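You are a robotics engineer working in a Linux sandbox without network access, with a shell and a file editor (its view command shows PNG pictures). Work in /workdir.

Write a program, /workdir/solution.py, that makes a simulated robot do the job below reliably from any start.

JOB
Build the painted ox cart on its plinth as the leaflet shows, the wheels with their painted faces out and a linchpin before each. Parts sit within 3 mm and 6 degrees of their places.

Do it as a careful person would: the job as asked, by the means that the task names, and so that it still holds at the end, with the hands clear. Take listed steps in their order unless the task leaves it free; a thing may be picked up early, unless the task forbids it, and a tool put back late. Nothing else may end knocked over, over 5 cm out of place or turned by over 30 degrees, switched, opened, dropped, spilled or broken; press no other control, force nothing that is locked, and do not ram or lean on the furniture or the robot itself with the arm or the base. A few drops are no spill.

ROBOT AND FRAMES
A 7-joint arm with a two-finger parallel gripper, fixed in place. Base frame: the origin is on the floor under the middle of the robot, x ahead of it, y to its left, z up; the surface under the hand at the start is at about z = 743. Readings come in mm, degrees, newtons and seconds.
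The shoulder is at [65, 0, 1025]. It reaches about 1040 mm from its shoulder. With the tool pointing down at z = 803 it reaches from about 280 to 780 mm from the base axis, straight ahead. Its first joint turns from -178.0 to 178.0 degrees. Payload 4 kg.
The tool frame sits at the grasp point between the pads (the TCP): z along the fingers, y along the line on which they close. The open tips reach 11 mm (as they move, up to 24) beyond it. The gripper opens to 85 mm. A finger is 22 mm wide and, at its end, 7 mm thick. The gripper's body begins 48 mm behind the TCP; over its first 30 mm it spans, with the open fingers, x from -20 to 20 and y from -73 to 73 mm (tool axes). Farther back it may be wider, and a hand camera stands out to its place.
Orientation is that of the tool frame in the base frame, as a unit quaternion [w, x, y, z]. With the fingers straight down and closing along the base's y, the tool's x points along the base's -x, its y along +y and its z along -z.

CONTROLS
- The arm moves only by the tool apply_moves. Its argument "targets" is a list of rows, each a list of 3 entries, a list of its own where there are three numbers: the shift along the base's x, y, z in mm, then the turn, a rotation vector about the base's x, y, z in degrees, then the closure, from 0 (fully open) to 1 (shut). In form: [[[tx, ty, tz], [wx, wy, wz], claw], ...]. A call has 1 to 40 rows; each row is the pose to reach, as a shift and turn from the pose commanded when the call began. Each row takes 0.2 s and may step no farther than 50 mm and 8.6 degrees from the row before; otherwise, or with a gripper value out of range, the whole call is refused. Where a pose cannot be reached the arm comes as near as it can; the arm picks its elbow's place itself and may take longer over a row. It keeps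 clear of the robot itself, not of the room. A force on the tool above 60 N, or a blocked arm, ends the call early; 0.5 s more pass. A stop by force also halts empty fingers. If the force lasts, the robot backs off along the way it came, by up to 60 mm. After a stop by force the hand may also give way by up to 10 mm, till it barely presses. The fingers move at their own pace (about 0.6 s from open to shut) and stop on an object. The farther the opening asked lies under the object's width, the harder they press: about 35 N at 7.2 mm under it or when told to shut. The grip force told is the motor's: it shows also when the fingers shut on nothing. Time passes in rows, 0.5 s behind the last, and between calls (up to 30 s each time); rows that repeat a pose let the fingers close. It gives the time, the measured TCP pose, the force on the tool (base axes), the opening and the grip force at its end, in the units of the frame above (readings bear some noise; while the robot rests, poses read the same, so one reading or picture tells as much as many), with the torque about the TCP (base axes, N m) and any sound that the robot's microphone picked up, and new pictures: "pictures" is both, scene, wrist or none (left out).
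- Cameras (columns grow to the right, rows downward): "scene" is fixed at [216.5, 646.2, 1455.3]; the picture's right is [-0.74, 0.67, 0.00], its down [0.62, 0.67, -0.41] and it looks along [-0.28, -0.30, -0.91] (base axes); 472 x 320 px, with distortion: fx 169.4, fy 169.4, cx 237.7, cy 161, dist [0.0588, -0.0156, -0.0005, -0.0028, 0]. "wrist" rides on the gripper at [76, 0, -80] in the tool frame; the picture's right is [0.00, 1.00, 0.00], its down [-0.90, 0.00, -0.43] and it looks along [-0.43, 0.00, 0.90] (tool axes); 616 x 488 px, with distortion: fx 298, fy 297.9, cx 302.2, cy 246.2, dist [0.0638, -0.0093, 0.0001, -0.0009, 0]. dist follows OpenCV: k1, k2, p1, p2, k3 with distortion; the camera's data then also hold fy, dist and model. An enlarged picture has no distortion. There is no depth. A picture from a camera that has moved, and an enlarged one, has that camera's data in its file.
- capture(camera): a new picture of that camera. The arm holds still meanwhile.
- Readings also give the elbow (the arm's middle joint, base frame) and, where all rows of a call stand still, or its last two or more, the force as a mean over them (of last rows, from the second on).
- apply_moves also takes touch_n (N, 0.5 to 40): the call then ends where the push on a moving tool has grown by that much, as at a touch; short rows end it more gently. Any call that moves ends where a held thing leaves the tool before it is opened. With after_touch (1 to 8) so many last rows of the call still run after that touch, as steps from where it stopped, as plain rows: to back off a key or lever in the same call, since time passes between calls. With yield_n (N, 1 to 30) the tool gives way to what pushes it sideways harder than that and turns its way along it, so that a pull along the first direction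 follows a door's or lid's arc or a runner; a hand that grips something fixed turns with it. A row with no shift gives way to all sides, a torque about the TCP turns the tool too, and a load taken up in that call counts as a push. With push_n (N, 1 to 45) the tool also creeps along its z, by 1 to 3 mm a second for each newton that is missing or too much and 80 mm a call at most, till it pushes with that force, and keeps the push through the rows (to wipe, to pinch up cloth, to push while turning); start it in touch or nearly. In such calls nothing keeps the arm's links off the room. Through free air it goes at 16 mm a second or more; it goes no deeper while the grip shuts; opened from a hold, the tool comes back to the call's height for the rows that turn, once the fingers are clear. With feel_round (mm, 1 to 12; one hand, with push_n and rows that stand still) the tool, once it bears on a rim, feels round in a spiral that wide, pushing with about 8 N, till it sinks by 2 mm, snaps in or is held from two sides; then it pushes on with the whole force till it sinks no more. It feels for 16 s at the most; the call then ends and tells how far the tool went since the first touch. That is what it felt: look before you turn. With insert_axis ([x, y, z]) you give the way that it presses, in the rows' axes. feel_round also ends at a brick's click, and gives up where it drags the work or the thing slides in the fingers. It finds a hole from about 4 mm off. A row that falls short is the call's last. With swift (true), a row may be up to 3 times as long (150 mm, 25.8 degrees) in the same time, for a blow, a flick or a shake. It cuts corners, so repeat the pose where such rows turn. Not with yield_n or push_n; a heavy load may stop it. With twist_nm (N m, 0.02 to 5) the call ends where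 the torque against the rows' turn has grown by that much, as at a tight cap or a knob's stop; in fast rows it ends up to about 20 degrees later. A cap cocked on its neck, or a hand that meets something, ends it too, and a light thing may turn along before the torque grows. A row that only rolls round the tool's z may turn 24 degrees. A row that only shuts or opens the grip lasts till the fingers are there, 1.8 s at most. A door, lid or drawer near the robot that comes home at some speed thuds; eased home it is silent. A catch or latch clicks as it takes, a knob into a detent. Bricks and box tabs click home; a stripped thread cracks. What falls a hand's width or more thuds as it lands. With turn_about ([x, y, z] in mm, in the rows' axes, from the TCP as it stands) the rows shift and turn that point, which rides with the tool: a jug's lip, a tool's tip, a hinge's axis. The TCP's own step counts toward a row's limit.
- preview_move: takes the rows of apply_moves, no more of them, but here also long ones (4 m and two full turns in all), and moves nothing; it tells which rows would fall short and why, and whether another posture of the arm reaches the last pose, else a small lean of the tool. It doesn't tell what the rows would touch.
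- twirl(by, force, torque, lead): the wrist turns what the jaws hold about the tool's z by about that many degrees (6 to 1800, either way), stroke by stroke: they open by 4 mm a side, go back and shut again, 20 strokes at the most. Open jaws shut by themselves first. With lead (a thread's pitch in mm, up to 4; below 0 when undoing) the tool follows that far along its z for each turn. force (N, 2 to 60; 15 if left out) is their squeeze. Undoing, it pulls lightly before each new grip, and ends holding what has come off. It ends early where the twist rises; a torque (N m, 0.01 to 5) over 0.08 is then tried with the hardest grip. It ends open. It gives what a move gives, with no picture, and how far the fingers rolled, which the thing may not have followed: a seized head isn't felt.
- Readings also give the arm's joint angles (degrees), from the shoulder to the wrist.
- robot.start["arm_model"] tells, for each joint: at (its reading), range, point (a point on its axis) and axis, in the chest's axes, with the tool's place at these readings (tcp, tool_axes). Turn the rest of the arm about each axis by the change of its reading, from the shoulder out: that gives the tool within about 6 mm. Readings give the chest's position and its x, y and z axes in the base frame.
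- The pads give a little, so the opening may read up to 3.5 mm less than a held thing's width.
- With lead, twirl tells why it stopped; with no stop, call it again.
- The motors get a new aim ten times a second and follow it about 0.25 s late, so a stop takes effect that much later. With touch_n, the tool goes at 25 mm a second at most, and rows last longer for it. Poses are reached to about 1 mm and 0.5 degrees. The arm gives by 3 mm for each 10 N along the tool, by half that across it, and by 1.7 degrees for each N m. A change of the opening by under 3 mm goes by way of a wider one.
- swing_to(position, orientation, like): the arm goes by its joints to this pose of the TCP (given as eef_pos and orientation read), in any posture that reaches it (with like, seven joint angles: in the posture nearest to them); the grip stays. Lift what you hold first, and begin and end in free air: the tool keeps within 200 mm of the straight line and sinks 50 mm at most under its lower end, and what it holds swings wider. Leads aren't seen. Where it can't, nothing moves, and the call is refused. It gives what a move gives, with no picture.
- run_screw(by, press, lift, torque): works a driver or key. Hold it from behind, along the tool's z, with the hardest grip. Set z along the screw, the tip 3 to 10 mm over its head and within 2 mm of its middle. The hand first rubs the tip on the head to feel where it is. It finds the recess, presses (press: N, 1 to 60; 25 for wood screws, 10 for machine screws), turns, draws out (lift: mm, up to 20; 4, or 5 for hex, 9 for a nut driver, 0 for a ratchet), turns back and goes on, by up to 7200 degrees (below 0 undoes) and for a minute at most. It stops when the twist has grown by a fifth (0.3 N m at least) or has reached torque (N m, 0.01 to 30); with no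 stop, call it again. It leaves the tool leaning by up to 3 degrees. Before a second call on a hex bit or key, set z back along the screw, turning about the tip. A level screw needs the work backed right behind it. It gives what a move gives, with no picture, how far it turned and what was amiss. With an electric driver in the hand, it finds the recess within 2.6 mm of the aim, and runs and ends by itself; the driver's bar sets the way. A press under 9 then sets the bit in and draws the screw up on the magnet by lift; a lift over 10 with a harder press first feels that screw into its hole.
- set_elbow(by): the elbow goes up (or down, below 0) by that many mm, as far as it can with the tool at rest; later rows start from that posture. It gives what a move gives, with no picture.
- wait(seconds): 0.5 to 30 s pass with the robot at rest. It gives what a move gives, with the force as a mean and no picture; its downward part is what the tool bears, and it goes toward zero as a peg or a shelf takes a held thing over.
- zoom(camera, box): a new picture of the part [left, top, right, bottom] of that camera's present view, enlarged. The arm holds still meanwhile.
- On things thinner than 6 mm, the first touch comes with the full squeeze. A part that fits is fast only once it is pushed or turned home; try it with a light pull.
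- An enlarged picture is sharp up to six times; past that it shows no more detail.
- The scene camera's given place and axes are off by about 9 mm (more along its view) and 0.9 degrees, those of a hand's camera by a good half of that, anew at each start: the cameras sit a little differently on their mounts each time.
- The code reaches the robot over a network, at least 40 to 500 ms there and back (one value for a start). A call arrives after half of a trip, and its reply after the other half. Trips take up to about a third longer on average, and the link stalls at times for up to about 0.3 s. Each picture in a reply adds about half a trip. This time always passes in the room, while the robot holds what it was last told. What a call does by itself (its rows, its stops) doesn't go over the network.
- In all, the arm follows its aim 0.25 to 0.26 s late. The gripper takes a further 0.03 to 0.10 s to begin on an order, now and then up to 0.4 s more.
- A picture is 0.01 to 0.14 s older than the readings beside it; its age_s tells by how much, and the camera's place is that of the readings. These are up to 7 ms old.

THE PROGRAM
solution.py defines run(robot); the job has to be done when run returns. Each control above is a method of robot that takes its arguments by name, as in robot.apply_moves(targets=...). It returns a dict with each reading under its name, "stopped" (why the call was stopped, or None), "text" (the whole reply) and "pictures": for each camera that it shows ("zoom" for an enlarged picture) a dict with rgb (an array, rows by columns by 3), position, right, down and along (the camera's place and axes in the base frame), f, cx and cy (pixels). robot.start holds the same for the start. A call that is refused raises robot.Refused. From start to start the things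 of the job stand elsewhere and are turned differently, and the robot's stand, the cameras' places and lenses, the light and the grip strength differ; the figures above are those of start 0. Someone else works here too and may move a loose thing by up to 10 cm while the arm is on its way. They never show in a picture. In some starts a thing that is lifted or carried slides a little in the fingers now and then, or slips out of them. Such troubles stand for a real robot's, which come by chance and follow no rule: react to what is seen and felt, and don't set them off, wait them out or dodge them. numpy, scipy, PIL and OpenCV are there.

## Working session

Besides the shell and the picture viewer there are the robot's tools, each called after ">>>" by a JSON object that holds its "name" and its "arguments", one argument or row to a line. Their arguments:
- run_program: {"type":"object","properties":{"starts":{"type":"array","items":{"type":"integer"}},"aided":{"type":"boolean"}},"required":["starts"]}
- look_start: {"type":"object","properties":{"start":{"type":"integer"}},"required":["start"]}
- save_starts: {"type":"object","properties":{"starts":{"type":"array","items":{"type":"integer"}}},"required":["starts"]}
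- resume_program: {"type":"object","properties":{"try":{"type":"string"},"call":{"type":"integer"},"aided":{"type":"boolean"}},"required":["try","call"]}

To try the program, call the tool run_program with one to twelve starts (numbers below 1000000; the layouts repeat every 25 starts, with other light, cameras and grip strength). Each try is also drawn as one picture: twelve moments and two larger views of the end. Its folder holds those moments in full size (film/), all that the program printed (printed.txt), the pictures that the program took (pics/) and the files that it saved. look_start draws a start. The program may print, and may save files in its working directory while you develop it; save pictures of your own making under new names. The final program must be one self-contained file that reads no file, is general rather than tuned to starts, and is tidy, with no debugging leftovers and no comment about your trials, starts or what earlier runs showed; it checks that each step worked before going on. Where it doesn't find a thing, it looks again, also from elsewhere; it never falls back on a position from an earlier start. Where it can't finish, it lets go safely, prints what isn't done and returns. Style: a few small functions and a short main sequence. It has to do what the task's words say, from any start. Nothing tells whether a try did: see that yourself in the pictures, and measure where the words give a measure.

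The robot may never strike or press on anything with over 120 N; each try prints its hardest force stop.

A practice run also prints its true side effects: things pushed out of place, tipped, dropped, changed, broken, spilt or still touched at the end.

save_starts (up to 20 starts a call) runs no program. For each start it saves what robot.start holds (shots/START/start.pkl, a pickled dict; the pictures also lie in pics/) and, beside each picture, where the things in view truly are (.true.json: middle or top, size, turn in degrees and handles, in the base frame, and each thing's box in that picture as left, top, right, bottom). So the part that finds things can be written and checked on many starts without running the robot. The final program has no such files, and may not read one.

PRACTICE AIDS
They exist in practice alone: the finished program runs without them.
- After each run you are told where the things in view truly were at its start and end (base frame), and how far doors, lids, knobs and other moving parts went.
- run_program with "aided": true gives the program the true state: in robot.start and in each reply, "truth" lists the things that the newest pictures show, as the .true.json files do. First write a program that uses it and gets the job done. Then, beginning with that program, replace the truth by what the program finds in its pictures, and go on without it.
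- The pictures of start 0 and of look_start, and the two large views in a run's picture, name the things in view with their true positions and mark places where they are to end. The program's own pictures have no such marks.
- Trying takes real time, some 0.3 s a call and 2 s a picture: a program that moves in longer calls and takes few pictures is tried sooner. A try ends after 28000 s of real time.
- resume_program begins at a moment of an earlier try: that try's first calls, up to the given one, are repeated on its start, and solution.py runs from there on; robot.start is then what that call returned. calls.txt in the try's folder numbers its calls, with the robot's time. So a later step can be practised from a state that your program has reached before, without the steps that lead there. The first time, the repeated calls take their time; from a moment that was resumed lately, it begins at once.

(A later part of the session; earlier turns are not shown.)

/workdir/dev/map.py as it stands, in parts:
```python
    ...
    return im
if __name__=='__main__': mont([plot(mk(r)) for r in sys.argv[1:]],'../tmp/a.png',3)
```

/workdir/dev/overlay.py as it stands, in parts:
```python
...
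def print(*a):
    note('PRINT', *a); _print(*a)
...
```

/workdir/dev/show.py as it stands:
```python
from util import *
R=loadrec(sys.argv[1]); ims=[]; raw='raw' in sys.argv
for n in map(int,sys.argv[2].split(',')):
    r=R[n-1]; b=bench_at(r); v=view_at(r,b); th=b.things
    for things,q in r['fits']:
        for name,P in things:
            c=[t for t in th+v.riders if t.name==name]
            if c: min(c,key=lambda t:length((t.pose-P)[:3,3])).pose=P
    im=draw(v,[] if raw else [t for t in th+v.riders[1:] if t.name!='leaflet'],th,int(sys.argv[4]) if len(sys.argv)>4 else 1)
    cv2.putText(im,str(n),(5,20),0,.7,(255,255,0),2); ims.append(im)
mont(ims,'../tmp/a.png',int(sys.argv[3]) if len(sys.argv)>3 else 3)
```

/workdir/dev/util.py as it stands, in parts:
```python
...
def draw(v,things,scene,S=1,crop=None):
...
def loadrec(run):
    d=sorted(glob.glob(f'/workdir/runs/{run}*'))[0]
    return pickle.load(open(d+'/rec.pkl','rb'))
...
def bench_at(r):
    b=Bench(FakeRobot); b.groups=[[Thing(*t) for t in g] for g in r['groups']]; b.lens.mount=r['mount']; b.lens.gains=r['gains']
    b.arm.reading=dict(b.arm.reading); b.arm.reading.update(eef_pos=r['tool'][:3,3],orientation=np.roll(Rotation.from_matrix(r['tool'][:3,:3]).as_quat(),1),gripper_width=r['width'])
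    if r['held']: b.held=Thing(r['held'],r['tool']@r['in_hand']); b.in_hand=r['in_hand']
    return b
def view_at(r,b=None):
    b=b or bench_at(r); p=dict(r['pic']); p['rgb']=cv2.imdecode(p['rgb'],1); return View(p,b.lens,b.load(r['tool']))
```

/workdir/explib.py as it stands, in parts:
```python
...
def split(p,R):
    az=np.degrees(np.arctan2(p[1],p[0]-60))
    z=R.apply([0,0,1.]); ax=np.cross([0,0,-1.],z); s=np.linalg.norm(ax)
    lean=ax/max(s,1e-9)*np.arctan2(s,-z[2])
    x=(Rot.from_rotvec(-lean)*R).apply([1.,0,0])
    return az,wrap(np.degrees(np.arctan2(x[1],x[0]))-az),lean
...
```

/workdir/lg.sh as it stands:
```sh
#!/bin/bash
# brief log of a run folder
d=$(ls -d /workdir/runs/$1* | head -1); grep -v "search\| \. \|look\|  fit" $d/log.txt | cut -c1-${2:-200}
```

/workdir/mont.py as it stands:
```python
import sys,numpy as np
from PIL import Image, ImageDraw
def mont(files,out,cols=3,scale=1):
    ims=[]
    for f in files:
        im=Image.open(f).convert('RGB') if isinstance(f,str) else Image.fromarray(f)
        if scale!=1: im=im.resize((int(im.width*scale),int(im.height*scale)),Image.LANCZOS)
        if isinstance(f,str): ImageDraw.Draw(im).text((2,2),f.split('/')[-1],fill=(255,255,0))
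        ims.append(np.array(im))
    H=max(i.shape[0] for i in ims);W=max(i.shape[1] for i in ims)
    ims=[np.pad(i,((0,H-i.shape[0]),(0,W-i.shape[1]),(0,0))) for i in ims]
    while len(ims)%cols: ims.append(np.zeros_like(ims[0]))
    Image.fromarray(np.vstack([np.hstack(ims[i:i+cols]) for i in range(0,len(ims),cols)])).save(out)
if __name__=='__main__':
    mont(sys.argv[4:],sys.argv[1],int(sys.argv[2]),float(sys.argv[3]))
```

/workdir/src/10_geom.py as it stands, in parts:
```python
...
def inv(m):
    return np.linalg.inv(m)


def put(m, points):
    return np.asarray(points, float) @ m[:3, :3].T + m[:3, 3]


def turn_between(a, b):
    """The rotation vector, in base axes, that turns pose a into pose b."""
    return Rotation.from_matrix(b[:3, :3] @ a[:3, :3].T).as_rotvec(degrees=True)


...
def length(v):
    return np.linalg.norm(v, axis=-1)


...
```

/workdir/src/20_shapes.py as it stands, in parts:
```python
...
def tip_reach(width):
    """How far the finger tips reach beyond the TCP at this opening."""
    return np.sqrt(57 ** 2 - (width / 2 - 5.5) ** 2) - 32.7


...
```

View /workdir/runs/020_start7/film.png

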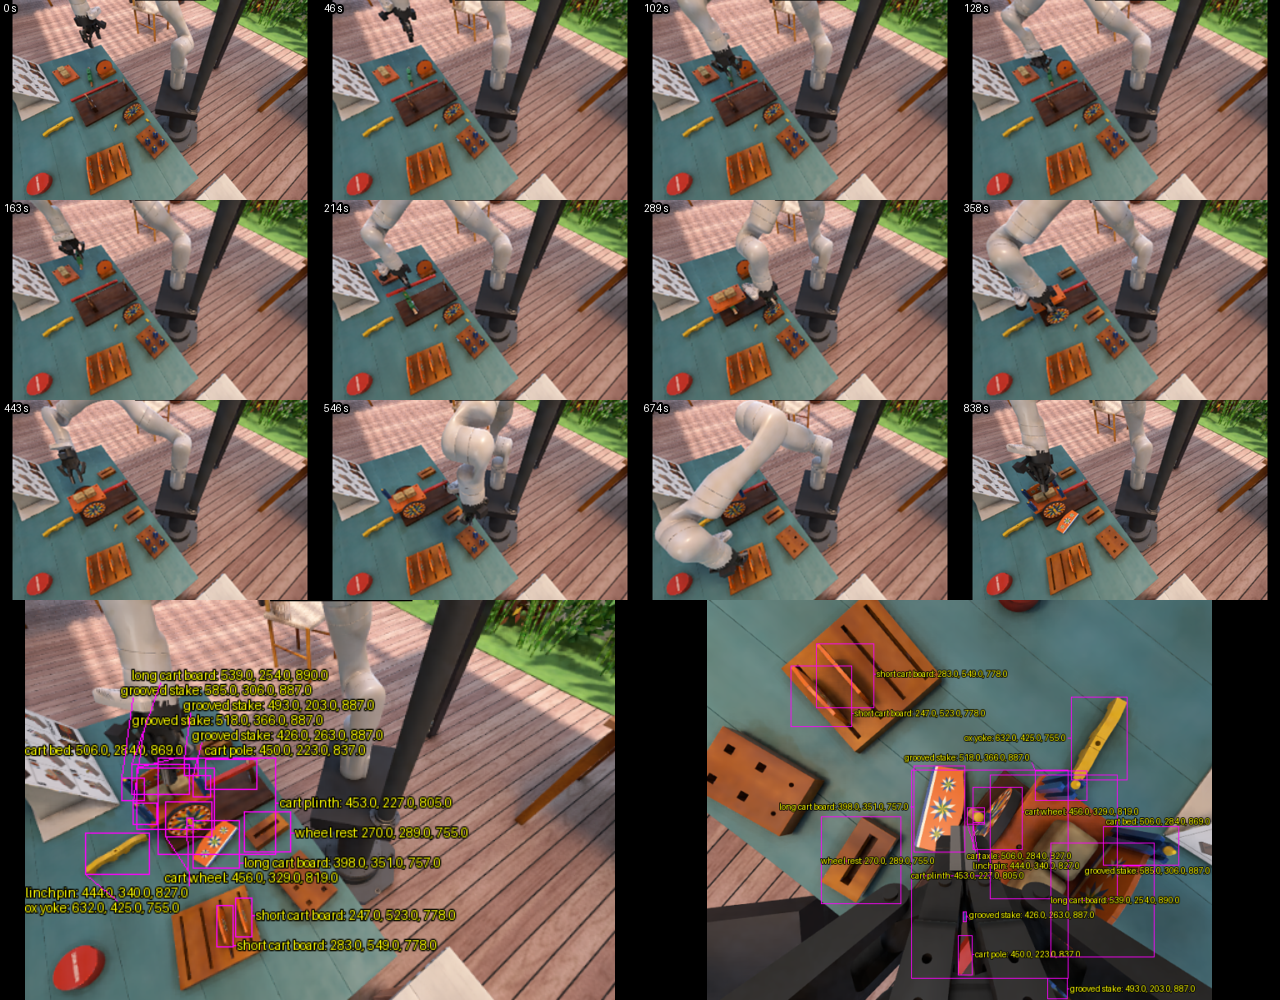

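```bash
cd /workdir; awk '$2>="c370" && length($2)==4' runs/020_start7/log.txt | grep -v search | cut -c1-420 | head -70
```

```text
 717.7 c370    . swing   [489.7 443.8 980.1 | -179.9 -0.5 -3.4] e [-0.   0.6 -0.2] w21.1 F [-0.4, -0.6, 0.3] 
 722.1 c371    . swing   [354.8 600.9 973.8 | -179.9 -0.2 -54.5] e [0.2 0.2 0.3] w21.1 F [0.8, 1.2, 0.6] 
 723.6 c372    . apply (4, [0.0, 0.0, -69.8], 0.75)  [354.0 600.5 904.3 | -180.0 -0.3 -54.5] e [-0.6 -0.2  0.6] w21.1 F [-0.7, 0.5, 0.5] 
 723.6 c373   look 100
 723.6 c373      fit [100] board rack 4 q 0.94 n 290 [-0.53 -0.05  0.    0.    0.   -0.05]
 723.6 c373      fit [100] long board 1 q 0.88 n 17 [0.25 0.25 0.   0.   0.   0.06]
 725.6 c374    . apply (4, [-0.2, 0.1, -62.0], 0.75)  [355.1 601.8 841.6 | -180.0 -0.3 -54.5] e [ 0.7  0.9 -0.1] w21.1 F [0.3, -0.5, 0.5] 
 725.6 c375   look 101
 725.6 c375      fit [101] board rack 4 q 0.81 n 337 [-0.07 -0.42  0.    0.    0.   -0.03]
 725.6 c375      fit [100, 101] board rack 4 q 0.90 n 623 [0.15 0.23 0.   0.   0.   0.06]
 725.6 c375      fit [100, 101] long board 1 q 0.87 n 46 [-0.05  0.1   0.    0.    0.   -0.02]
 727.0 c376    . apply (1, [0.0, -0.1, -4.0], 0.75)  [354.9 601.7 837.6 | -180.0 -0.3 -54.5] e [ 0.5  0.9 -0.1] w21.1 F [0.5, -0.7, 0.2] 
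 729.3 c377    . apply (8, [-0.0, 0.0, -21.9], 0.75) {'touch_n': 4.0} [354.1 600.7 816.9 | -180.0 -0.3 -54.5] e [-0.3 -0.1  1.1] w21.1 F [0.2, 0.0, 0.1] 
 730.9 c378    . apply (2, [0.0, 0.0, 0.0], 1.0)  [354.1 600.7 817.2 | -180.0 -0.3 -54.5] e [-0.3 -0.1  1.4] w4.8 F [-0.8, -0.3, 0.2] 
 733.0 c379    . apply (7, [0.0, 0.0, 25.0], 1.0)  [354.3 600.4 841.9 | -179.9 -0.2 -54.5] e [-0.1 -0.4  1.1] w4.8 F [-0.3, 0.4, 0.6] 
 734.1 c380    . apply (1, [0.0, 0.0, 19.9], 1.0)  [355.3 600.4 861.0 | -180.0 -0.3 -54.5] e [ 0.9 -0.4  0.3] w4.8 F [-0.9, 0.2, -0.3] 
 736.6 c381    . apply (8, [-4.4, -9.0, 155.9], 1.0)  [350.0 591.4 1016.3 | -180.0 -0.3 -54.5] e [-0.  -0.4 -0.3] w4.8 F [0.0, -0.6, 0.6] 
 743.5 c382    . swing   [421.2 362.0 1021.3 | -179.9 -0.0 47.4] e [-0.3 -0.4 -0.3] w4.8 F [0.6, -0.2, -0.8] 
 743.5 c383   look 102
 743.5 c383      fit [102] long board 1 q 0.74 n 69 [ 0.75 -0.37  1.13 -0.2   2.12 -0.09]
 743.5 c383      fit [102] plinth 13 q 0.76 n 685 [-0.05  0.48  0.    0.    0.   -0.16]
 743.5 c383      fit [102] bed 1 q 0.83 n 200 [-0.02  0.13  0.    0.    0.    0.29]
 746.1 c384    . apply (4, [51.9, -47.3, -8.9], 1.0)  [472.9 315.3 1013.0 | -180.0 2.1 47.4] e [-0.5  0.2  0.2] w4.8 F [0.6, 0.2, 0.7] 
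 747.1 c385    . apply (1, [-0.1, 0.1, -12.0], 1.0)  [472.8 315.9 1000.7 | -179.9 2.2 47.4] e [-0.4  0.7 -0.1] w4.8 F [0.4, -0.1, 0.3] 
 747.1 c386   look 103
 747.1 c386      fit [103] long board 1 q 0.74 n 42 [ 0.77 -0.1   0.62 -0.04  0.94  0.18]
 747.1 c386      fit [103] plinth 13 q 0.81 n 645 [ 0.07 -0.27  0.    0.    0.   -0.02]
 747.1 c386      fit [102, 103] plinth 13 q 0.77 n 1325 [-0.08  0.14  0.    0.    0.   -0.03]
 747.1 c386      fit [102, 103] bed 1 q 0.81 n 427 [-0.06  0.1   0.    0.    0.    0.07]
 749.4 c387    . apply (1, [-0.1, -0.6, -6.4], 1.0)  [473.3 315.2 994.7 | -179.7 3.2 47.9] e [0.1 0.6 0.3] w4.8 F [0.3, 0.3, -0.6] 
 749.4 c388   look 104
 749.4 c388      fit [104] long board 1 q 0.77 n 83 [ 0.34 -0.28  0.68  0.02  0.65 -0.1 ]
 749.4 c388      fit [104] plinth 13 q 0.77 n 664 [0.09 0.17 0.   0.   0.   0.06]
 749.4 c388      fit [102, 103, 104] plinth 13 q 0.78 n 1985 [-0.08 -0.14  0.    0.    0.   -0.05]
 749.4 c388      fit [103, 104] bed 1 q 0.81 n 468 [-0.   -0.01  0.    0.    0.   -0.01]
 751.8 c389    . apply (1, [-0.1, -0.7, -1.3], 1.0)  [473.3 314.5 993.6 | -179.7 3.2 47.9] e [0.3 0.6 0.5] w4.8 F [0.4, 0.0, -0.5] 
 759.1 c390    . apply (40, [0.0, 0.0, -65.5], 1.0) {'touch_n': 3} [473.6 314.8 942.5 | -179.7 2.9 47.8] e [ 0.6  0.9 14.9] w4.8 F [0.2, 0.7, 0.7] stopped in row 33: the force on the tool changed by as much as was asked; t
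 776.5 c391    . apply (2, [0.0, 0.0, 0.0], 1.0) {'push_n': 2.5, 'feel_round': 3, 'insert_axis': [0.0, 0.0, -0.9999999999999941]} [473.4 316.0 939.0 | -179.7 3.1 46.4] e [ 0.4  2.1 -3.5] w4.8 F [-0.6, -0.7, 3.6] 
 776.5 c391      TEXT time: 776.5 / eef_pos: [473.4, 316.0, 939.0] / orientation: [0.008, 0.919, 0.394, -0.026] / ft_force: [-0.6, -0.7, 3.6] / mean force: [0.01, 0.08, 2.25] / ft_torque: [-0.05, 0.01, 0.05] / gripper_width: 4.8 / grasp_force: 33.4 / joint angles: [36.9, 35.8, -0.7, 76.3, 0.6, 71.0, 8.8] / elbow: [262.8, 144.7, 1368.3] / joints allow a turn about the tool's z of: [230.0, -210.0] / the tool went since
 776.5 c392   look 105
 776.5 c392      fit [105] long board 1 q 0.86 n 35 [-0.1  -0.2   1.22 -0.13 -0.66 -0.09]
 776.5 c392      fit [105] plinth 13 q 0.70 n 721 [-0.39  0.69  0.    0.    0.   -0.64]
 776.5 c392      fit [105] bed 1 q 0.64 n 240 [-0.32 -0.12  0.    0.    0.   -0.21]
 776.5 c392 gap 12.42 7.68 [0.6 1.2 7.7 | -0.0 0.0 -0.2]
 778.4 c393    . apply (1, [0.4, 2.1, -1.0], 1.0)  [473.8 317.2 938.9 | -179.9 3.4 47.2] e [ 0.4  1.2 -2.6] w5.2 F [-1.3, -2.6, 5.8] 
 779.6 c394    . apply (10, [0.0, 0.0, -12.7], 1.0) {'touch_n': 3} [473.6 317.5 939.0 | -180.0 3.5 47.2] e [ 0.2  1.5 10.2] w4.7 F [-0.2, -1.4, 0.4] stopped in row 3: the force on the tool changed by as much as was asked; th
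 797.0 c395    . apply (2, [0.0, 0.0, 0.0], 1.0) {'push_n': 2.5, 'feel_round': 3, 'insert_axis': [0.0, 0.0, -0.9999999999999938]} [470.8 316.4 938.7 | -179.9 3.1 47.9] e [-2.6  0.4 -0.3] w5.2 F [-0.1, -1.1, 2.8] 
 797.0 c395      TEXT time: 797.0 / eef_pos: [470.8, 316.4, 938.7] / orientation: [0.01, 0.914, 0.406, -0.025] / ft_force: [-0.1, -1.1, 2.8] / mean force: [-0.01, -1.36, 2.12] / ft_torque: [-0.09, -0.02, 0.0] / gripper_width: 5.2 / grasp_force: 33.3 / joint angles: [36.9, 35.6, -1.4, 76.8, 1.3, 70.8, 9.3] / elbow: [260.0, 140.9, 1367.5] / joints allow a turn about the tool's z of: [230.0, -200.0] / the tool went sinc
 797.0 c396   look 106
 797.0 c396      fit [106] long board 1 q 0.79 n 29 [ 0.51  0.    2.26 -0.19  2.88  0.06]
 797.0 c396      fit [106] plinth 13 q 0.62 n 698 [ 0.55 -0.39  0.    0.    0.    1.01]
 797.0 c396      fit [106] bed 1 q 0.64 n 247 [-0.03 -0.01  0.    0.    0.    0.03]
 797.0 c396 gap 7.67 5.23 [3.0 2.2 5.2 | -0.4 -2.8 0.2]
 803.2 c397    . apply (22, [0.0, 0.0, 64.8], 1.0) {'touch_n': 15} [471.6 316.5 1002.6 | -179.7 2.9 48.8] e [-1.8  0.5 -1.2] w5.2 F [-1.3, -0.2, -0.1] 
 803.2 c397 PRINT Setback: the long board does not go home.
 804.6 c398    . apply (3, [0.0, 0.0, 0.0], 1.0)  [471.7 316.5 1002.2 | -179.7 2.9 48.8] e [-1.7  0.5 -1.6] w5.2 F [0.8, -0.2, 0.4] 
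 805.8 c399    . apply (2, [0.0, 0.0, 21.9], 1.0)  [470.2 316.9 1024.0 | -179.7 2.9 48.8] e [-3.2  0.9 -1.7] w5.2 F [0.6, 0.7, -0.9] 
 807.5 c400    . swing   [421.3 361.7 1028.1 | -179.4 5.8 47.9] e [-0.2 -0.4  0.5] w0.1 F [0.4, 0.4, 0.0] the held thing left the tool; the commanded pose is now the measured one
 807.5 c400      TEXT time: 807.5 / eef_pos: [421.3, 361.7, 1028.1] / orientation: [0.016, 0.913, 0.405, -0.048] / ft_force: [0.4, 0.4, 0.0] / ft_torque: [-0.01, 0.01, 0.04] / gripper_width: 0.1 / grasp_force: 29.0 / joint angles: [43.5, 33.4, -2.6, 64.0, 1.2, 88.4, 2.0] / elbow: [232.1, 154.6, 1379.3] / chest position: [0.0, -0.0, 1024.8] / chest axes: [[1.0, 0.0, 0.0], [0.0, 1.0, 0.0], [0.0, 0.0, 1.0]] / heard: thu
 807.5 c400 PRINT Setback: a swing was stopped: the held thing left the tool; the commanded pose is now the measured one.
 808.9 c401    . apply (3, [0.0, 0.0, 0.0], 1.0)  [421.4 361.7 1028.0 | -179.4 5.8 47.9] e [ 0.1  0.  -0.1] w0.1 F [-0.6, -0.5, -0.4] 
 808.9 c401 DROPPED long board
 808.9 c401 PRINT Looking for the long board.
 811.4 c402    . swing   [433.4 373.1 1017.9 | 179.9 -14.6 45.2] e [ 0.5 -0.1 -0.2] w0.1 F [0.9, -0.5, 0.1] 
 811.4 c403   look 107
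 816.2 c404    . swing   [419.0 330.7 1016.5 | -179.8 -24.8 85.0] e [ 0.3  0.5 -0.3] w0.1 F [0.6, -1.0, -0.1] 
 816.2 c405   look 108
 816.2 c405 PRINT Setback: there is no grip that brings the long board to its seat.
 820.7 c406    . apply (3, [0.0, 0.0, 0.0], 1.0)  [419.0 330.8 1016.4 | -179.8 -24.8 85.0] e [ 0.3  0.6 -0.4] w0.1 F [0.3, 0.3, 0.7] 
 820.7 c406 PRINT Setback: there is no grip that brings the long board to its seat.
```

```bash
cd /workdir; ./lg.sh 020_start1 150 | grep -v TEXT | head -100
```

```text
  68.0 c22  mount [0.2 0.3 2.6 | -0.0 -0.3 -0.6] [1.11 1.04 0.94] plinth 0.81 z0.1; axle 0.92 z-0.2; pole 0.97 z0.1; bed 0.88 z-0.4; yoke 0.94 z-0.3; 
  68.0 c22  mount [0.2 0.3 2.6 | -0.0 -0.3 -0.6] [1.11 1.04 0.94] plinth 0.81 z0.1; axle 0.92 z-0.2; pole 0.97 z0.1; bed 0.88 z-0.4; yoke 0.94 z-0.3; 
  68.0 c22  plan axle 0.00 [649.3 248.4 773.6 | 180.0 0.0 42.9] 20 36 [-0.0 0.0 0.0 | 0.0 0.0 -0.0] True
 160.2 c45  gap 17.71 -0.34 [-0.5 0.2 -0.3 | -0.0 -0.4 -0.5]
 165.9 c49  confirm 0.99 0.72 [-0.4 0.0 -0.2 | -0.2 0.0 -0.3]
 165.9 c49  plan pole 0.00 [629.0 293.2 769.4 | 180.0 0.0 42.4] 16 32 [-0.0 0.0 0.0 | 0.0 0.0 -0.0] True
 205.1 c71  gap -0.36 -0.40 [0.3 0.0 0.1 | -0.3 0.0 -0.0]
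 210.3 c75  confirm 0.98 0.56 [0.1 0.0 0.1 | -0.2 0.0 -0.1]
 210.3 c75  plan bed 1.34 [793.7 65.4 786.1 | 180.0 20.0 116.3] 40 56 [-0.0 -0.0 0.0 | 0.0 0.0 0.0] True
 252.4 c99  gap -0.13 0.03 [-0.1 0.3 0.0 | 0.1 -0.1 0.1]
 257.9 c103 confirm 0.89 1.14 [-0.0 0.2 -0.7 | 0.1 -0.3 0.1]
 257.9 c103 plan wheel 0.69 [569.5 52.8 871.8 | -180.0 0.0 78.5] 12 28 [-0.0 0.0 0.0 | 0.0 0.0 -0.0] True
 302.8 c125 gap 22.26 -0.60 [-0.6 0.7 1.8 | -0.1 0.4 0.1]
 308.1 c129 confirm 0.72 1.98 [-0.9 0.7 1.3 | -0.0 0.5 0.0]
 308.1 c129 plan wheel 0.69 [278.1 349.3 871.8 | 180.0 0.0 58.9] 12 28 [0.0 0.0 0.0 | 0.0 0.0 -0.0] True
 346.9 c151 gap 34.03 -0.46 [-0.5 -0.1 0.4 | 1.1 -0.0 0.1]
 352.3 c155 confirm 0.81 1.63 [-0.9 0.1 -0.1 | 1.1 0.3 0.1]
 352.3 c155 plan linchpin 7.24 [234.7 275.8 770.8 | 180.0 40.0 43.8] 12 28 [0.0 -0.0 0.0 | -0.0 0.0 0.0] True
 395.3 c179 gap -0.32 0.09 [0.1 -0.6 0.1 | 0.2 0.5 0.6]
 400.8 c183 confirm 1.00 0.27 [0.1 -0.1 0.0 | -0.1 0.3 0.6]
 400.8 c183 plan linchpin 7.84 [60.5 560.0 769.2 | 180.0 50.0 8.9] 12 28 [0.0 0.0 0.0 | 0.0 0.0 -0.0] True
 448.9 c207 gap -1.81 -1.32 [0.1 0.4 -1.3 | 0.1 0.2 0.1]
 454.3 c211 confirm 1.00 1.28 [-0.1 0.4 -1.2 | 0.1 0.3 0.0]
 454.3 c211 plan stake 0.00 [142.6 465.3 827.7 | 180.0 0.0 -34.9] 18 34 [0.0 0.0 0.0 | 0.0 0.0 0.0] True
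 490.2 c234 gap -0.36 -0.93 [-0.7 0.3 -0.9 | -0.1 1.3 0.1]
 495.7 c238 confirm 0.89 1.59 [-1.3 0.0 -0.1 | -0.1 1.0 0.1]
 495.7 c238 plan stake 0.00 [115.4 425.6 827.7 | 180.0 0.0 -35.0] 18 34 [0.0 0.0 0.0 | 0.0 0.0 0.0] True
 531.1 c259 gap -0.32 -0.90 [0.0 0.2 -0.9 | 0.4 0.2 0.0]
 536.8 c263 confirm 0.92 0.78 [-0.4 0.5 -0.3 | 0.3 -0.1 0.1]
 536.8 c263 plan stake 0.00 [103.9 492.4 827.7 | 180.0 0.0 -35.0] 18 34 [0.0 0.0 0.0 | 0.0 0.0 0.0] True
 571.8 c284 gap -0.63 -0.77 [0.3 0.1 -0.8 | 0.2 0.5 -0.2]
 577.6 c288 confirm 0.85 0.43 [-0.2 0.1 -0.2 | -0.0 0.1 -0.4]
 577.6 c288 plan stake 0.00 [76.2 453.1 827.7 | 180.0 0.0 -35.0] 18 34 [0.0 0.0 0.0 | 0.0 0.0 -0.0] True
 612.7 c309 gap 0.41 0.35 [0.0 -0.2 0.4 | 0.3 -0.5 0.2]
 618.4 c313 confirm 0.93 0.78 [0.3 0.1 0.6 | 0.3 -0.5 0.4]
 618.4 c313 plan long board 0.00 [326.3 641.2 815.7 | 180.0 0.0 -15.0] 5 21 [0.0 0.0 0.0 | 0.0 0.0 -0.0] True
 670.4 c336 gap 8.23 1.21 [1.9 0.3 1.2 | -0.0 1.8 -0.1]
 676.2 c340 confirm 0.94 5.30 [2.5 0.6 1.3 | -0.0 1.8 0.0]
 685.9 c344 confirm 0.84 4.42 [2.3 0.4 0.4 | -0.2 1.7 0.3]
 685.9 c344 PRINT Setback: the long board did not stay on its seat.
 688.2 c345 plan long board 0.00 [518.5 312.8 927.9 | 179.8 1.7 44.8] 5 21 [0.0 -0.0 0.0 | 0.0 0.0 -0.0] True
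 742.5 c366 gap 18.10 16.62 [-5.8 0.8 16.6 | 0.3 -0.9 0.0]
 748.1 c367 PRINT Setback: the long board does not go home.
 785.2 c380 gap 9.23 6.07 [6.4 -1.4 6.1 | -0.2 -2.2 -1.4]
 791.5 c381 PRINT Setback: the long board does not go home.
 815.7 c394 gap 28.52 5.02 [5.1 0.6 5.0 | 0.3 1.6 0.2]
 822.0 c395 PRINT Setback: the long board does not go home.
 849.5 c408 gap 17.16 -12.43 [4.7 0.5 -12.4 | -0.1 4.1 0.1]
 857.0 c409 PRINT Setback: the long board does not go home.
 897.1 c423 gap 3.22 2.07 [-3.4 -0.8 2.1 | -0.2 0.5 -0.3]
 903.8 c424 PRINT Setback: the long board does not go home.
 941.4 c437 gap 4.51 2.81 [3.4 -1.3 2.8 | 0.0 -0.5 -0.2]
 948.0 c438 PRINT Setback: the long board does not go home.
 986.1 c451 gap 3.45 2.68 [-1.2 -0.5 2.7 | 0.1 1.0 -0.5]
1007.2 c455 gap 2.09 0.03 [0.9 1.3 0.0 | -0.2 0.7 0.7]
1012.6 c459 confirm 0.70 2.84 [0.9 1.2 0.2 | -0.2 0.7 0.8]
1012.6 c459 plan long board 2.12 [333.9 680.1 815.4 | -177.0 -10.0 -15.4] 5 21 [0.0 0.0 0.0 | 3.0 0.0 0.0] True
1058.6 c482 gap 1.65 0.86 [0.2 -0.4 0.9 | -0.2 0.2 0.1]
1064.4 c486 confirm 1.00 1.28 [0.1 -0.1 0.9 | -0.4 0.2 -0.0]
1064.4 c486 plan short board 0.00 [303.6 554.9 815.7 | 180.0 0.0 -14.9] 5 21 [0.0 0.0 0.0 | 0.0 0.0 -0.0] True
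1114.8 c508 gap 58.38 49.91 [-0.0 -0.4 49.9 | 0.2 -0.2 -1.2]
1134.8 c512 gap 49.02 4.23 [0.8 -8.7 4.2 | -2.5 -0.5 -2.1]
1140.9 c513 PRINT Setback: the short board does not go home.
1167.8 c526 gap 55.79 47.47 [-3.6 -1.9 47.5 | -0.6 -0.4 1.7]
1171.1 c527 PRINT Setback: the short board does not go home.
1191.7 c540 gap 53.51 44.96 [-0.0 -2.3 45.0 | -0.2 0.4 0.1]
1212.8 c544 gap 44.76 44.34 [-0.7 -4.5 44.3 | -0.2 0.2 1.0]
1216.2 c545 PRINT Setback: the short board does not go home.
1249.6 c558 gap 53.50 52.92 [0.8 -1.6 52.9 | 0.1 -0.4 -0.6]
1270.5 c562 gap 53.01 53.29 [-0.2 -4.6 53.3 | -0.3 0.2 0.2]
1273.3 c563 PRINT Setback: the short board does not go home.
1304.0 c576 gap 52.74 7.63 [-0.1 -7.7 7.6 | -1.9 -0.4 -1.1]
1309.9 c577 PRINT Setback: the short board does not go home.
1320.5 c586 PRINT Looking for the plinth.
1359.7 c605 PRINT Setback: the plinth was not where it had been.
1388.0 c609 PRINT Looking for the plinth.
1427.2 c628 PRINT Setback: the plinth was not where it had been.
1448.0 c632 PRINT Looking for the plinth.
1479.2 c646 PRINT A view is left out: a swing was stopped: the held thing left the tool; the commanded pose is now the measured one.
1485.5 c650 PRINT Setback: the plinth was not where it had been.
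1499.5 c651 DROPPED short board
1499.5 c651 PRINT Looking for the short board.
1525.4 c666 Traceback (most recent call last):
  File "solution.py", line 1431, in run
    try: _run(robot)
         ~~~~^^^^^^^
  File "solution.py", line 1361, in run
    mount(bench, *step)
    ~~~~~^^^^^^^^^^^^^^
  File "solution.py", line 1354, in mount
    raise Setback(f"the {name} could not be seated")
<run_path>.Setback: the short board could not be seated

1525.4 c666 cpu 221.12
```

```bash
cd /workdir/dev; python show.py 020_start7 100,101,102,103,104,105 3 1
```

```text
(no output)
```

View /workdir/tmp/a.png

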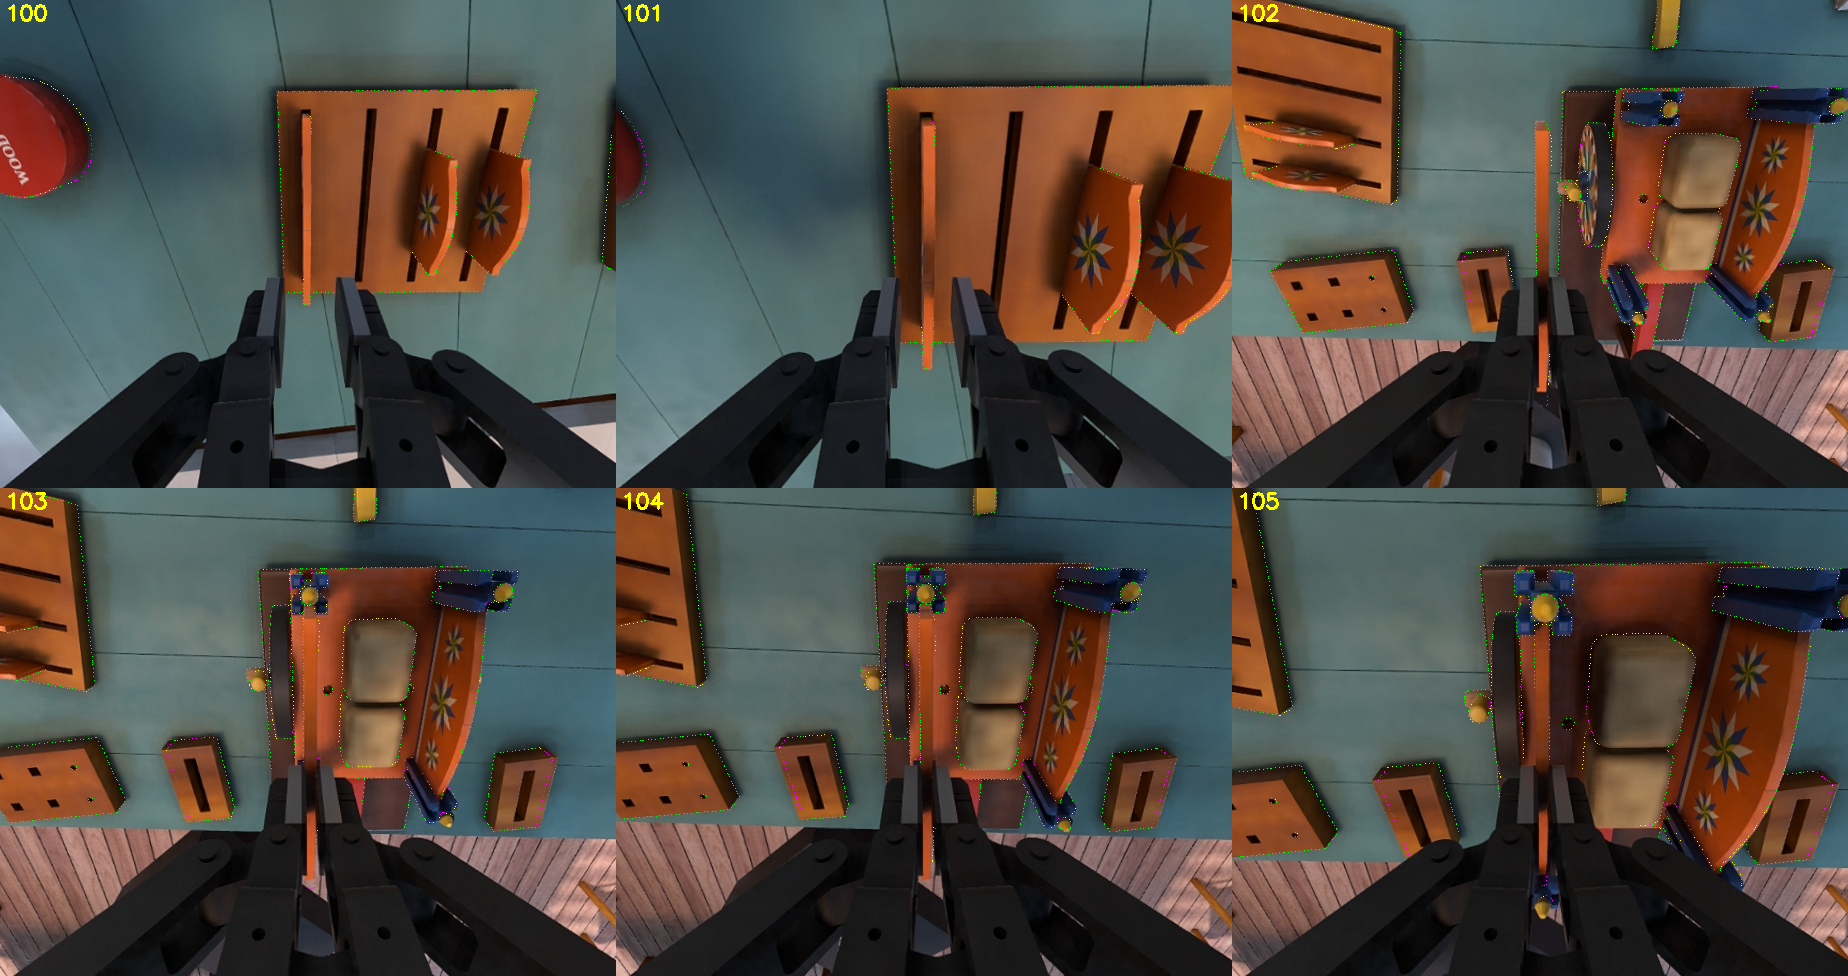

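```bash
cd /workdir/dev; cat > crop.py <<'E'
from util import *
# python crop.py RUN n1,n2 x0,y0,x1,y1 scale cols [raw]
R=loadrec(sys.argv[1]); ims=[]; raw='raw' in sys.argv; S=int(sys.argv[4]); x0,y0,x1,y1=map(int,sys.argv[3].split(','))
for n in map(int,sys.argv[2].split(',')):
    r=R[n-1]; b=bench_at(r); v=view_at(r,b); th=b.things
    for things,q in r['fits']:
        for name,P in things:
            c=[t for t in th+v.riders if t.name==name]
            if c and not ('prior' in sys.argv): min(c,key=lambda t:length((t.pose-P)[:3,3])).pose=P
    im=draw(v,[] if raw else [t for t in th+v.riders[1:] if t.name!='leaflet'],th,S)[y0*S:y1*S,x0*S:x1*S].copy()
    cv2.putText(im,str(n),(5,20),0,.7,(255,255,0),2); ims.append(im)
mont(ims,'../tmp/a.png',int(sys.argv[5]))
E
python crop.py 020_start7 101,102,103,104,105,106 270,70,350,440 3 6 prior
```

```text
(no output)
```

View /workdir/tmp/a.png

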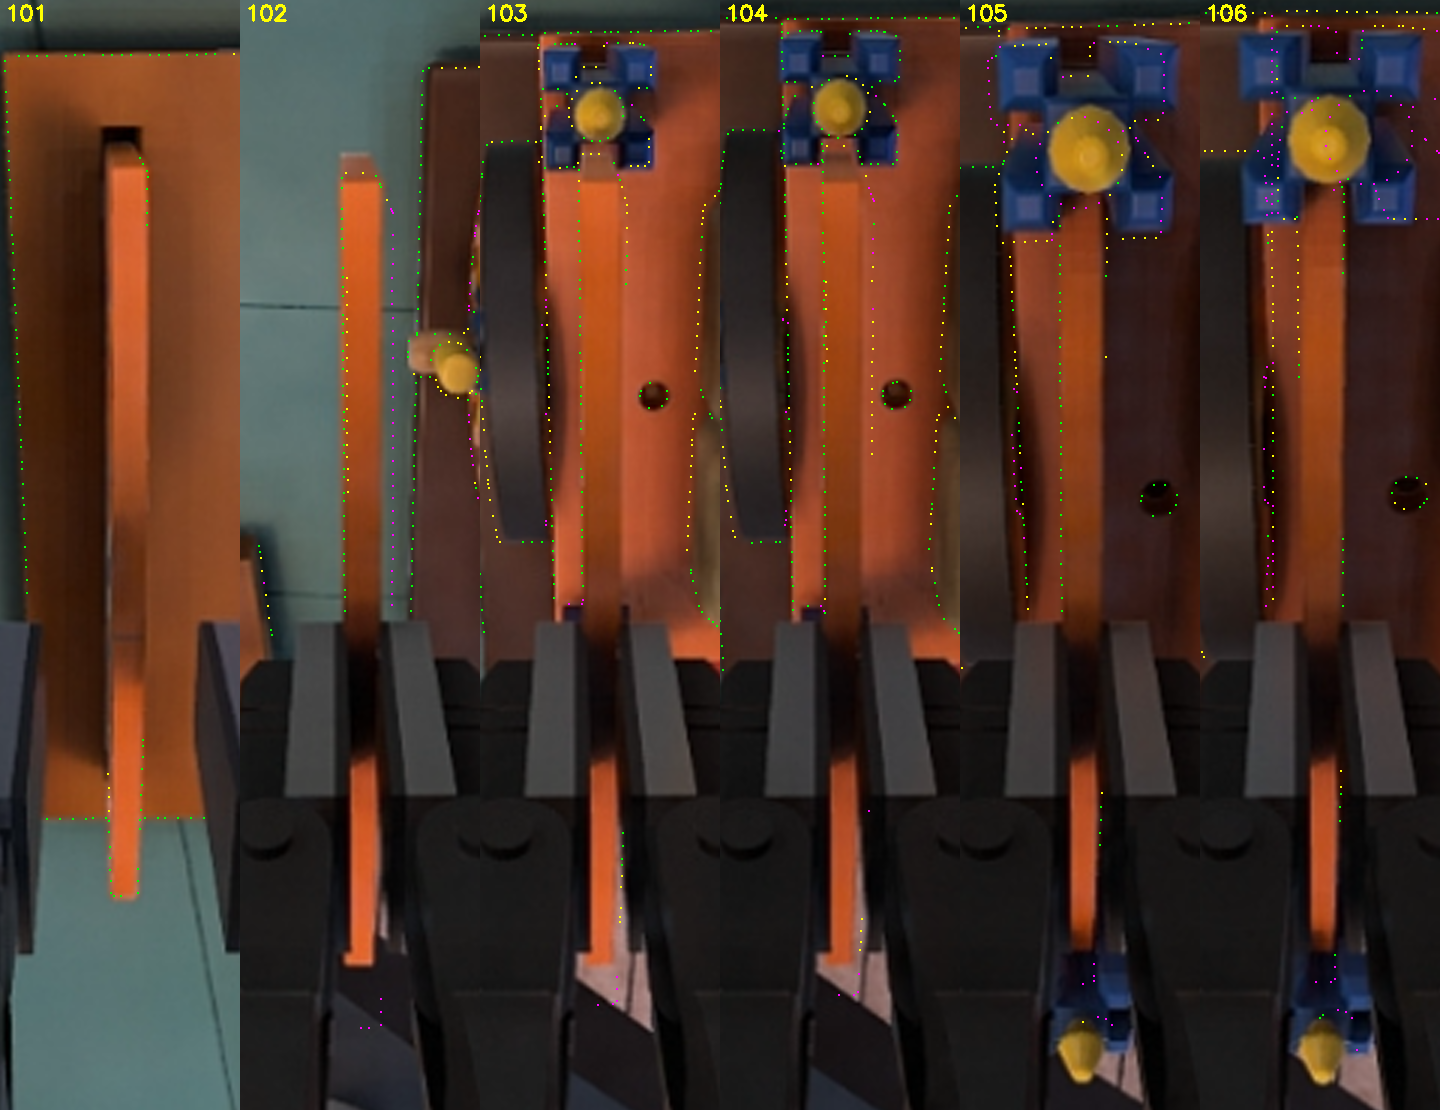

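```bash
cd /workdir; ls -la --time-style=full-iso runs/020_start1 runs/020_start7 | grep -E "log.txt|film.png|rec"; cat shots/7/pics/*wrist.true.json | head -c 900; echo; cd dev; cat > inh.py <<'E'
from util import *
# in-hand history per carried part
for run in sys.argv[1:]:
    R=loadrec(run); print(run); last=None; line=''
    for r in R:
        if not r['held']:
            if line: print(line)
            line=''; last=None; continue
        if last is None: last=r['in_hand']; line='  %-11s n%-3d w%.1f'%(r['held'],r['n'],r['width'])
        f=[(q,P) for things,q in r['fits'] for name,P in things if name==r['held'] and len(things)==1]
        if not f: continue
        q,P=max(f,key=lambda x:x[0]); ih=inv(r['tool'])@P; pad=np.array([0,0,tip_reach(r['width'])-6])
        d=put(ih@inv(last),pad)-pad; t=turn_between(last,ih)
        line+=' | %.2f x%.1f z%.1f p%.1f'%(q,d[0],d[2],t[1])
    if line: print(line)
E
python inh.py 020_start7 020_start1 | cut -c1-220
```

```text
-rw-r--r--  1 agent agent  1739197 1970-01-01 00:00:00.000000000 +0000 film.png
-rw-r--r--  1 agent agent   143817 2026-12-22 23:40:11.760187506 +0000 log.txt
-rw-r--r--  1 agent agent 23547000 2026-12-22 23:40:11.800187504 +0000 rec.pkl
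-rw-r--r--  1 agent agent  1738212 1970-01-01 00:00:00.000000000 +0000 film.png
-rw-r--r--  1 agent agent    80483 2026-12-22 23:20:35.876240314 +0000 log.txt
-rw-r--r--  1 agent agent 13211117 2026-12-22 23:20:35.904240312 +0000 rec.pkl
{"time_s": 0.0, "things": [{"name": "cart plinth", "centre": [453.0, 227.0, 805.0], "size": [176.0, 315.0, 123.0], "yaw": -43.0, "tilt": 0, "foot_top_z": [743.0, 866.0], "box": [369, -12, 628, 250]}, {"name": "cart axle", "centre": [649.0, 53.0, 760.0], "size": [192.0, 20.0, 34.0], "yaw": 123.0, "tilt": 0, "foot_top_z": [743.0, 777.0], "box": [287, 223, 428, 306]}, {"name": "cart pole", "centre": [562.0, 155.0, 750.0], "size": [16.0, 295.0, 14.0], "yaw": -44.0, "tilt": 0, "foot_top_z": [743.0, 757.0], "box": [354, 83, 534, 282]}, {"name": "cart bed", "centre": [814.0, 69.0, 768.0], "size": [112.0, 160.0, 50.0], "yaw": -126.0, "tilt": 0, "foot_top_z": [743.0, 793.0], "box": [295, 307, 425, 416]}, {"name": "cart wheel", "centre": [267.0, 291.0, 804.0], "size": [110.0, 110.0, 18.0], "yaw": 142.0, "tilt": 90, "foot_top_z": [749.0, 859.0]}, {"name": "cart wheel", "centre": [556.0, -2.0, 804.0
020_start7
  axle        n16  w20.0 | 0.95 x-2.2 z0.3 p-0.1 | 0.97 x-2.0 z-0.4 p-0.1 | 0.96 x-2.4 z0.1 p0.0 | 0.95 x-2.0 z1.1 p1.0
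  pole        n23  w15.9 | 0.97 x-0.2 z-0.3 p2.5 | 0.99 x-0.2 z0.7 p-0.0 | 0.99 x-0.2 z2.2 p0.1 | 0.98 x-0.2 z1.2 p-0.5
  bed         n30  w40.1 | 0.81 x1.6 z1.4 p-0.3 | 0.82 x1.2 z1.3 p-0.2 | 0.84 x1.4 z1.3 p-0.2 | 0.84 x1.6 z1.4 p-0.2
  wheel       n37  w12.2 | 0.97 x-0.8 z-0.5 p-0.0 | 0.97 x-1.2 z-0.7 p-0.5 | 0.90 x-1.3 z0.0 p-0.4 | 1.00 x-0.9 z-0.7 p-0.1
  wheel       n44  w12.0 | 0.89 x1.3 z-2.7 p1.1 | 0.89 x1.4 z-3.9 p1.2 | 0.77 x2.5 z-3.0 p1.9 | 0.91 x1.8 z-1.8 p0.7 | 0.96 x1.8 z-1.3 p0.4 | 0.95 x1.8 z-1.9 p0.6
  linchpin    n53  w11.9 | 0.96 x2.3 z0.6 p-0.2 | 0.69 x2.0 z0.8 p-0.2 | 0.76 x2.0 z0.4 p-0.7 | 0.93 x2.1 z0.4 p-1.0
  linchpin    n60  w11.8 | 0.79 x-0.3 z-2.0 p0.7 | 0.47 x-0.6 z-2.3 p0.7 | 0.59 x-0.2 z-2.7 p0.8 | 0.57 x0.0 z-2.7 p1.1
  stake       n67  w18.1 | 0.75 x0.2 z-0.6 p0.7 | 0.80 x-0.0 z-0.4 p0.8 | 0.80 x-0.0 z-0.4 p0.5 | 0.72 x0.0 z0.2 p0.6
  stake       n74  w17.9 | 0.82 x-1.9 z-0.8 p0.6 | 0.89 x-2.0 z-1.7 p1.7 | 0.73 x-2.0 z-1.3 p2.0 | 0.79 x-2.0 z-1.8 p1.9
  stake       n81  w18.1 | 0.79 x-1.3 z-0.7 p1.3 | 0.83 x-0.7 z-0.4 p1.3 | 0.73 x-0.7 z-1.0 p1.4 | 0.73 x-1.1 z-1.1 p1.4
  stake       n88  w18.2 | 0.82 x-0.7 z-1.1 p1.3 | 0.83 x-0.2 z-1.6 p1.2 | 0.65 x-0.4 z-1.5 p1.1 | 0.77 x-0.1 z-1.9 p1.1
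  long board  n95  w4.9 | 0.81 x-0.0 z0.8 p-1.5 | 0.82 x1.1 z-0.3 p-0.9 | 0.78 x1.5 z-1.6 p-0.4 | 1.00 x1.2 z-0.3 p-1.1
  long board  n102 w4.8 | 0.74 x0.7 z1.1 p2.1 | 0.74 x1.5 z1.7 p3.1 | 0.77 x1.8 z2.4 p3.7 | 0.86 x1.7 z3.6 p3.0 | 0.79 x2.4 z5.8 p5.9
020_start1
  axle        n12  w20.0 | 0.98 x-0.2 z0.3 p-0.1 | 1.00 x0.5 z0.2 p0.1 | 0.98 x0.3 z-0.1 p-0.1 | 0.90 x0.3 z0.3 p0.5
  pole        n19  w16.0 | 1.00 x-0.1 z0.8 p-0.1 | 0.97 x0.3 z1.0 p0.3 | 0.97 x0.7 z0.3 p0.2 | 0.93 x0.2 z0.1 p-0.2
  bed         n26  w39.8 | 0.89 x-0.4 z1.7 p-0.2 | 0.87 x-0.5 z1.5 p-0.2 | 0.88 x-0.2 z1.4 p-0.2 | 0.88 x-0.4 z1.3 p-0.1
  wheel       n33  w12.0 | 0.89 x0.1 z-0.7 p0.0 | 0.82 x0.0 z-2.1 p-0.1 | 0.88 x0.1 z-0.6 p-0.2 | 0.89 x0.5 z-0.5 p0.0
  wheel       n40  w12.1 | 0.88 x0.1 z-1.5 p-0.0 | 0.92 x0.9 z-1.5 p0.6 | 0.89 x0.7 z-2.0 p0.2 | 0.90 x0.7 z-0.4 p0.0
  linchpin    n47  w11.9 | 0.52 x0.6 z0.3 p-0.1 | 0.58 x1.0 z0.1 p-0.3 | 0.58 x7.7 z-0.2 p-0.1 | 0.75 x1.2 z-0.4 p-0.5
  linchpin    n54  w12.1 | 0.76 x1.3 z1.0 p0.7 | 0.85 x0.8 z1.3 p0.9 | 0.70 x1.2 z1.0 p0.9 | 1.00 x1.3 z0.4 p0.4
  stake       n61  w18.1 | 0.82 x-0.1 z-2.0 p1.4 | 0.75 x0.0 z-1.8 p1.5 | 0.84 x0.2 z-1.8 p1.4 | 0.63 x0.2 z-1.2 p-0.2
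  stake       n68  w18.1 | 0.86 x-0.1 z-1.2 p0.8 | 0.77 x-0.0 z0.3 p0.5 | 0.73 x-0.6 z0.3 p0.4 | 0.64 x-0.1 z0.9 p0.5
  stake       n75  w18.1 | 0.74 x-0.5 z-1.1 p1.0 | 0.78 x-0.1 z-1.5 p1.4 | 0.79 x-0.0 z-1.7 p1.1 | 0.86 x0.0 z-1.5 p0.6
  stake       n82  w18.1 | 0.75 x-0.2 z-0.1 p0.7 | 0.80 x-0.6 z0.0 p1.2 | 0.66 x-0.4 z0.3 p1.1 | 0.75 x-0.2 z0.3 p1.3
  long board  n89  w4.8 | 1.00 x0.4 z-0.7 p-0.6 | 0.84 x2.3 z-2.0 p-0.8 | 0.78 x1.4 z-1.7 p-0.2 | 1.00 x1.4 z-1.4 p-0.3
  long board  n98  w4.8 | 0.56 x1.1 z-0.2 p0.5 | 0.73 x8.9 z0.1 p1.1 | 0.73 x8.6 z0.2 p1.2 | 0.89 x1.1 z0.1 p1.5 | 0.57 x1.7 z-0.2 p2.1 | 0.71 x7.1 z-0.1 p2.4 | 0.69 x8.7 z7.1 p0.6 | 0.84 x10.9 z8.6 p2.9 | 0.91 x7.7 z12.
  long board  n130 w4.7 | 1.00 x-0.0 z-0.8 p-0.9 | 1.00 x-0.1 z-0.9 p-0.9 | 1.00 x-0.1 z-1.2 p-0.6 | 1.00 x-0.4 z-1.9 p-0.4 | 0.98 x-0.5 z-1.2 p-0.5
  short board n138 w4.8 | 0.95 x-0.9 z0.9 p-1.2 | 0.98 x-0.9 z0.8 p-1.6 | 0.40 x-2.5 z-0.0 p-25.6 | 0.83 x-0.9 z7.5 p-1.5 | 0.93 x-0.8 z7.1 p-1.4 | 0.88 x-1.3 z5.5 p-2.7 | 0.87 x-1.0 z4.9 p-2.7 | 0.80 x0.4 z4.8 p9.6 | 0.
```

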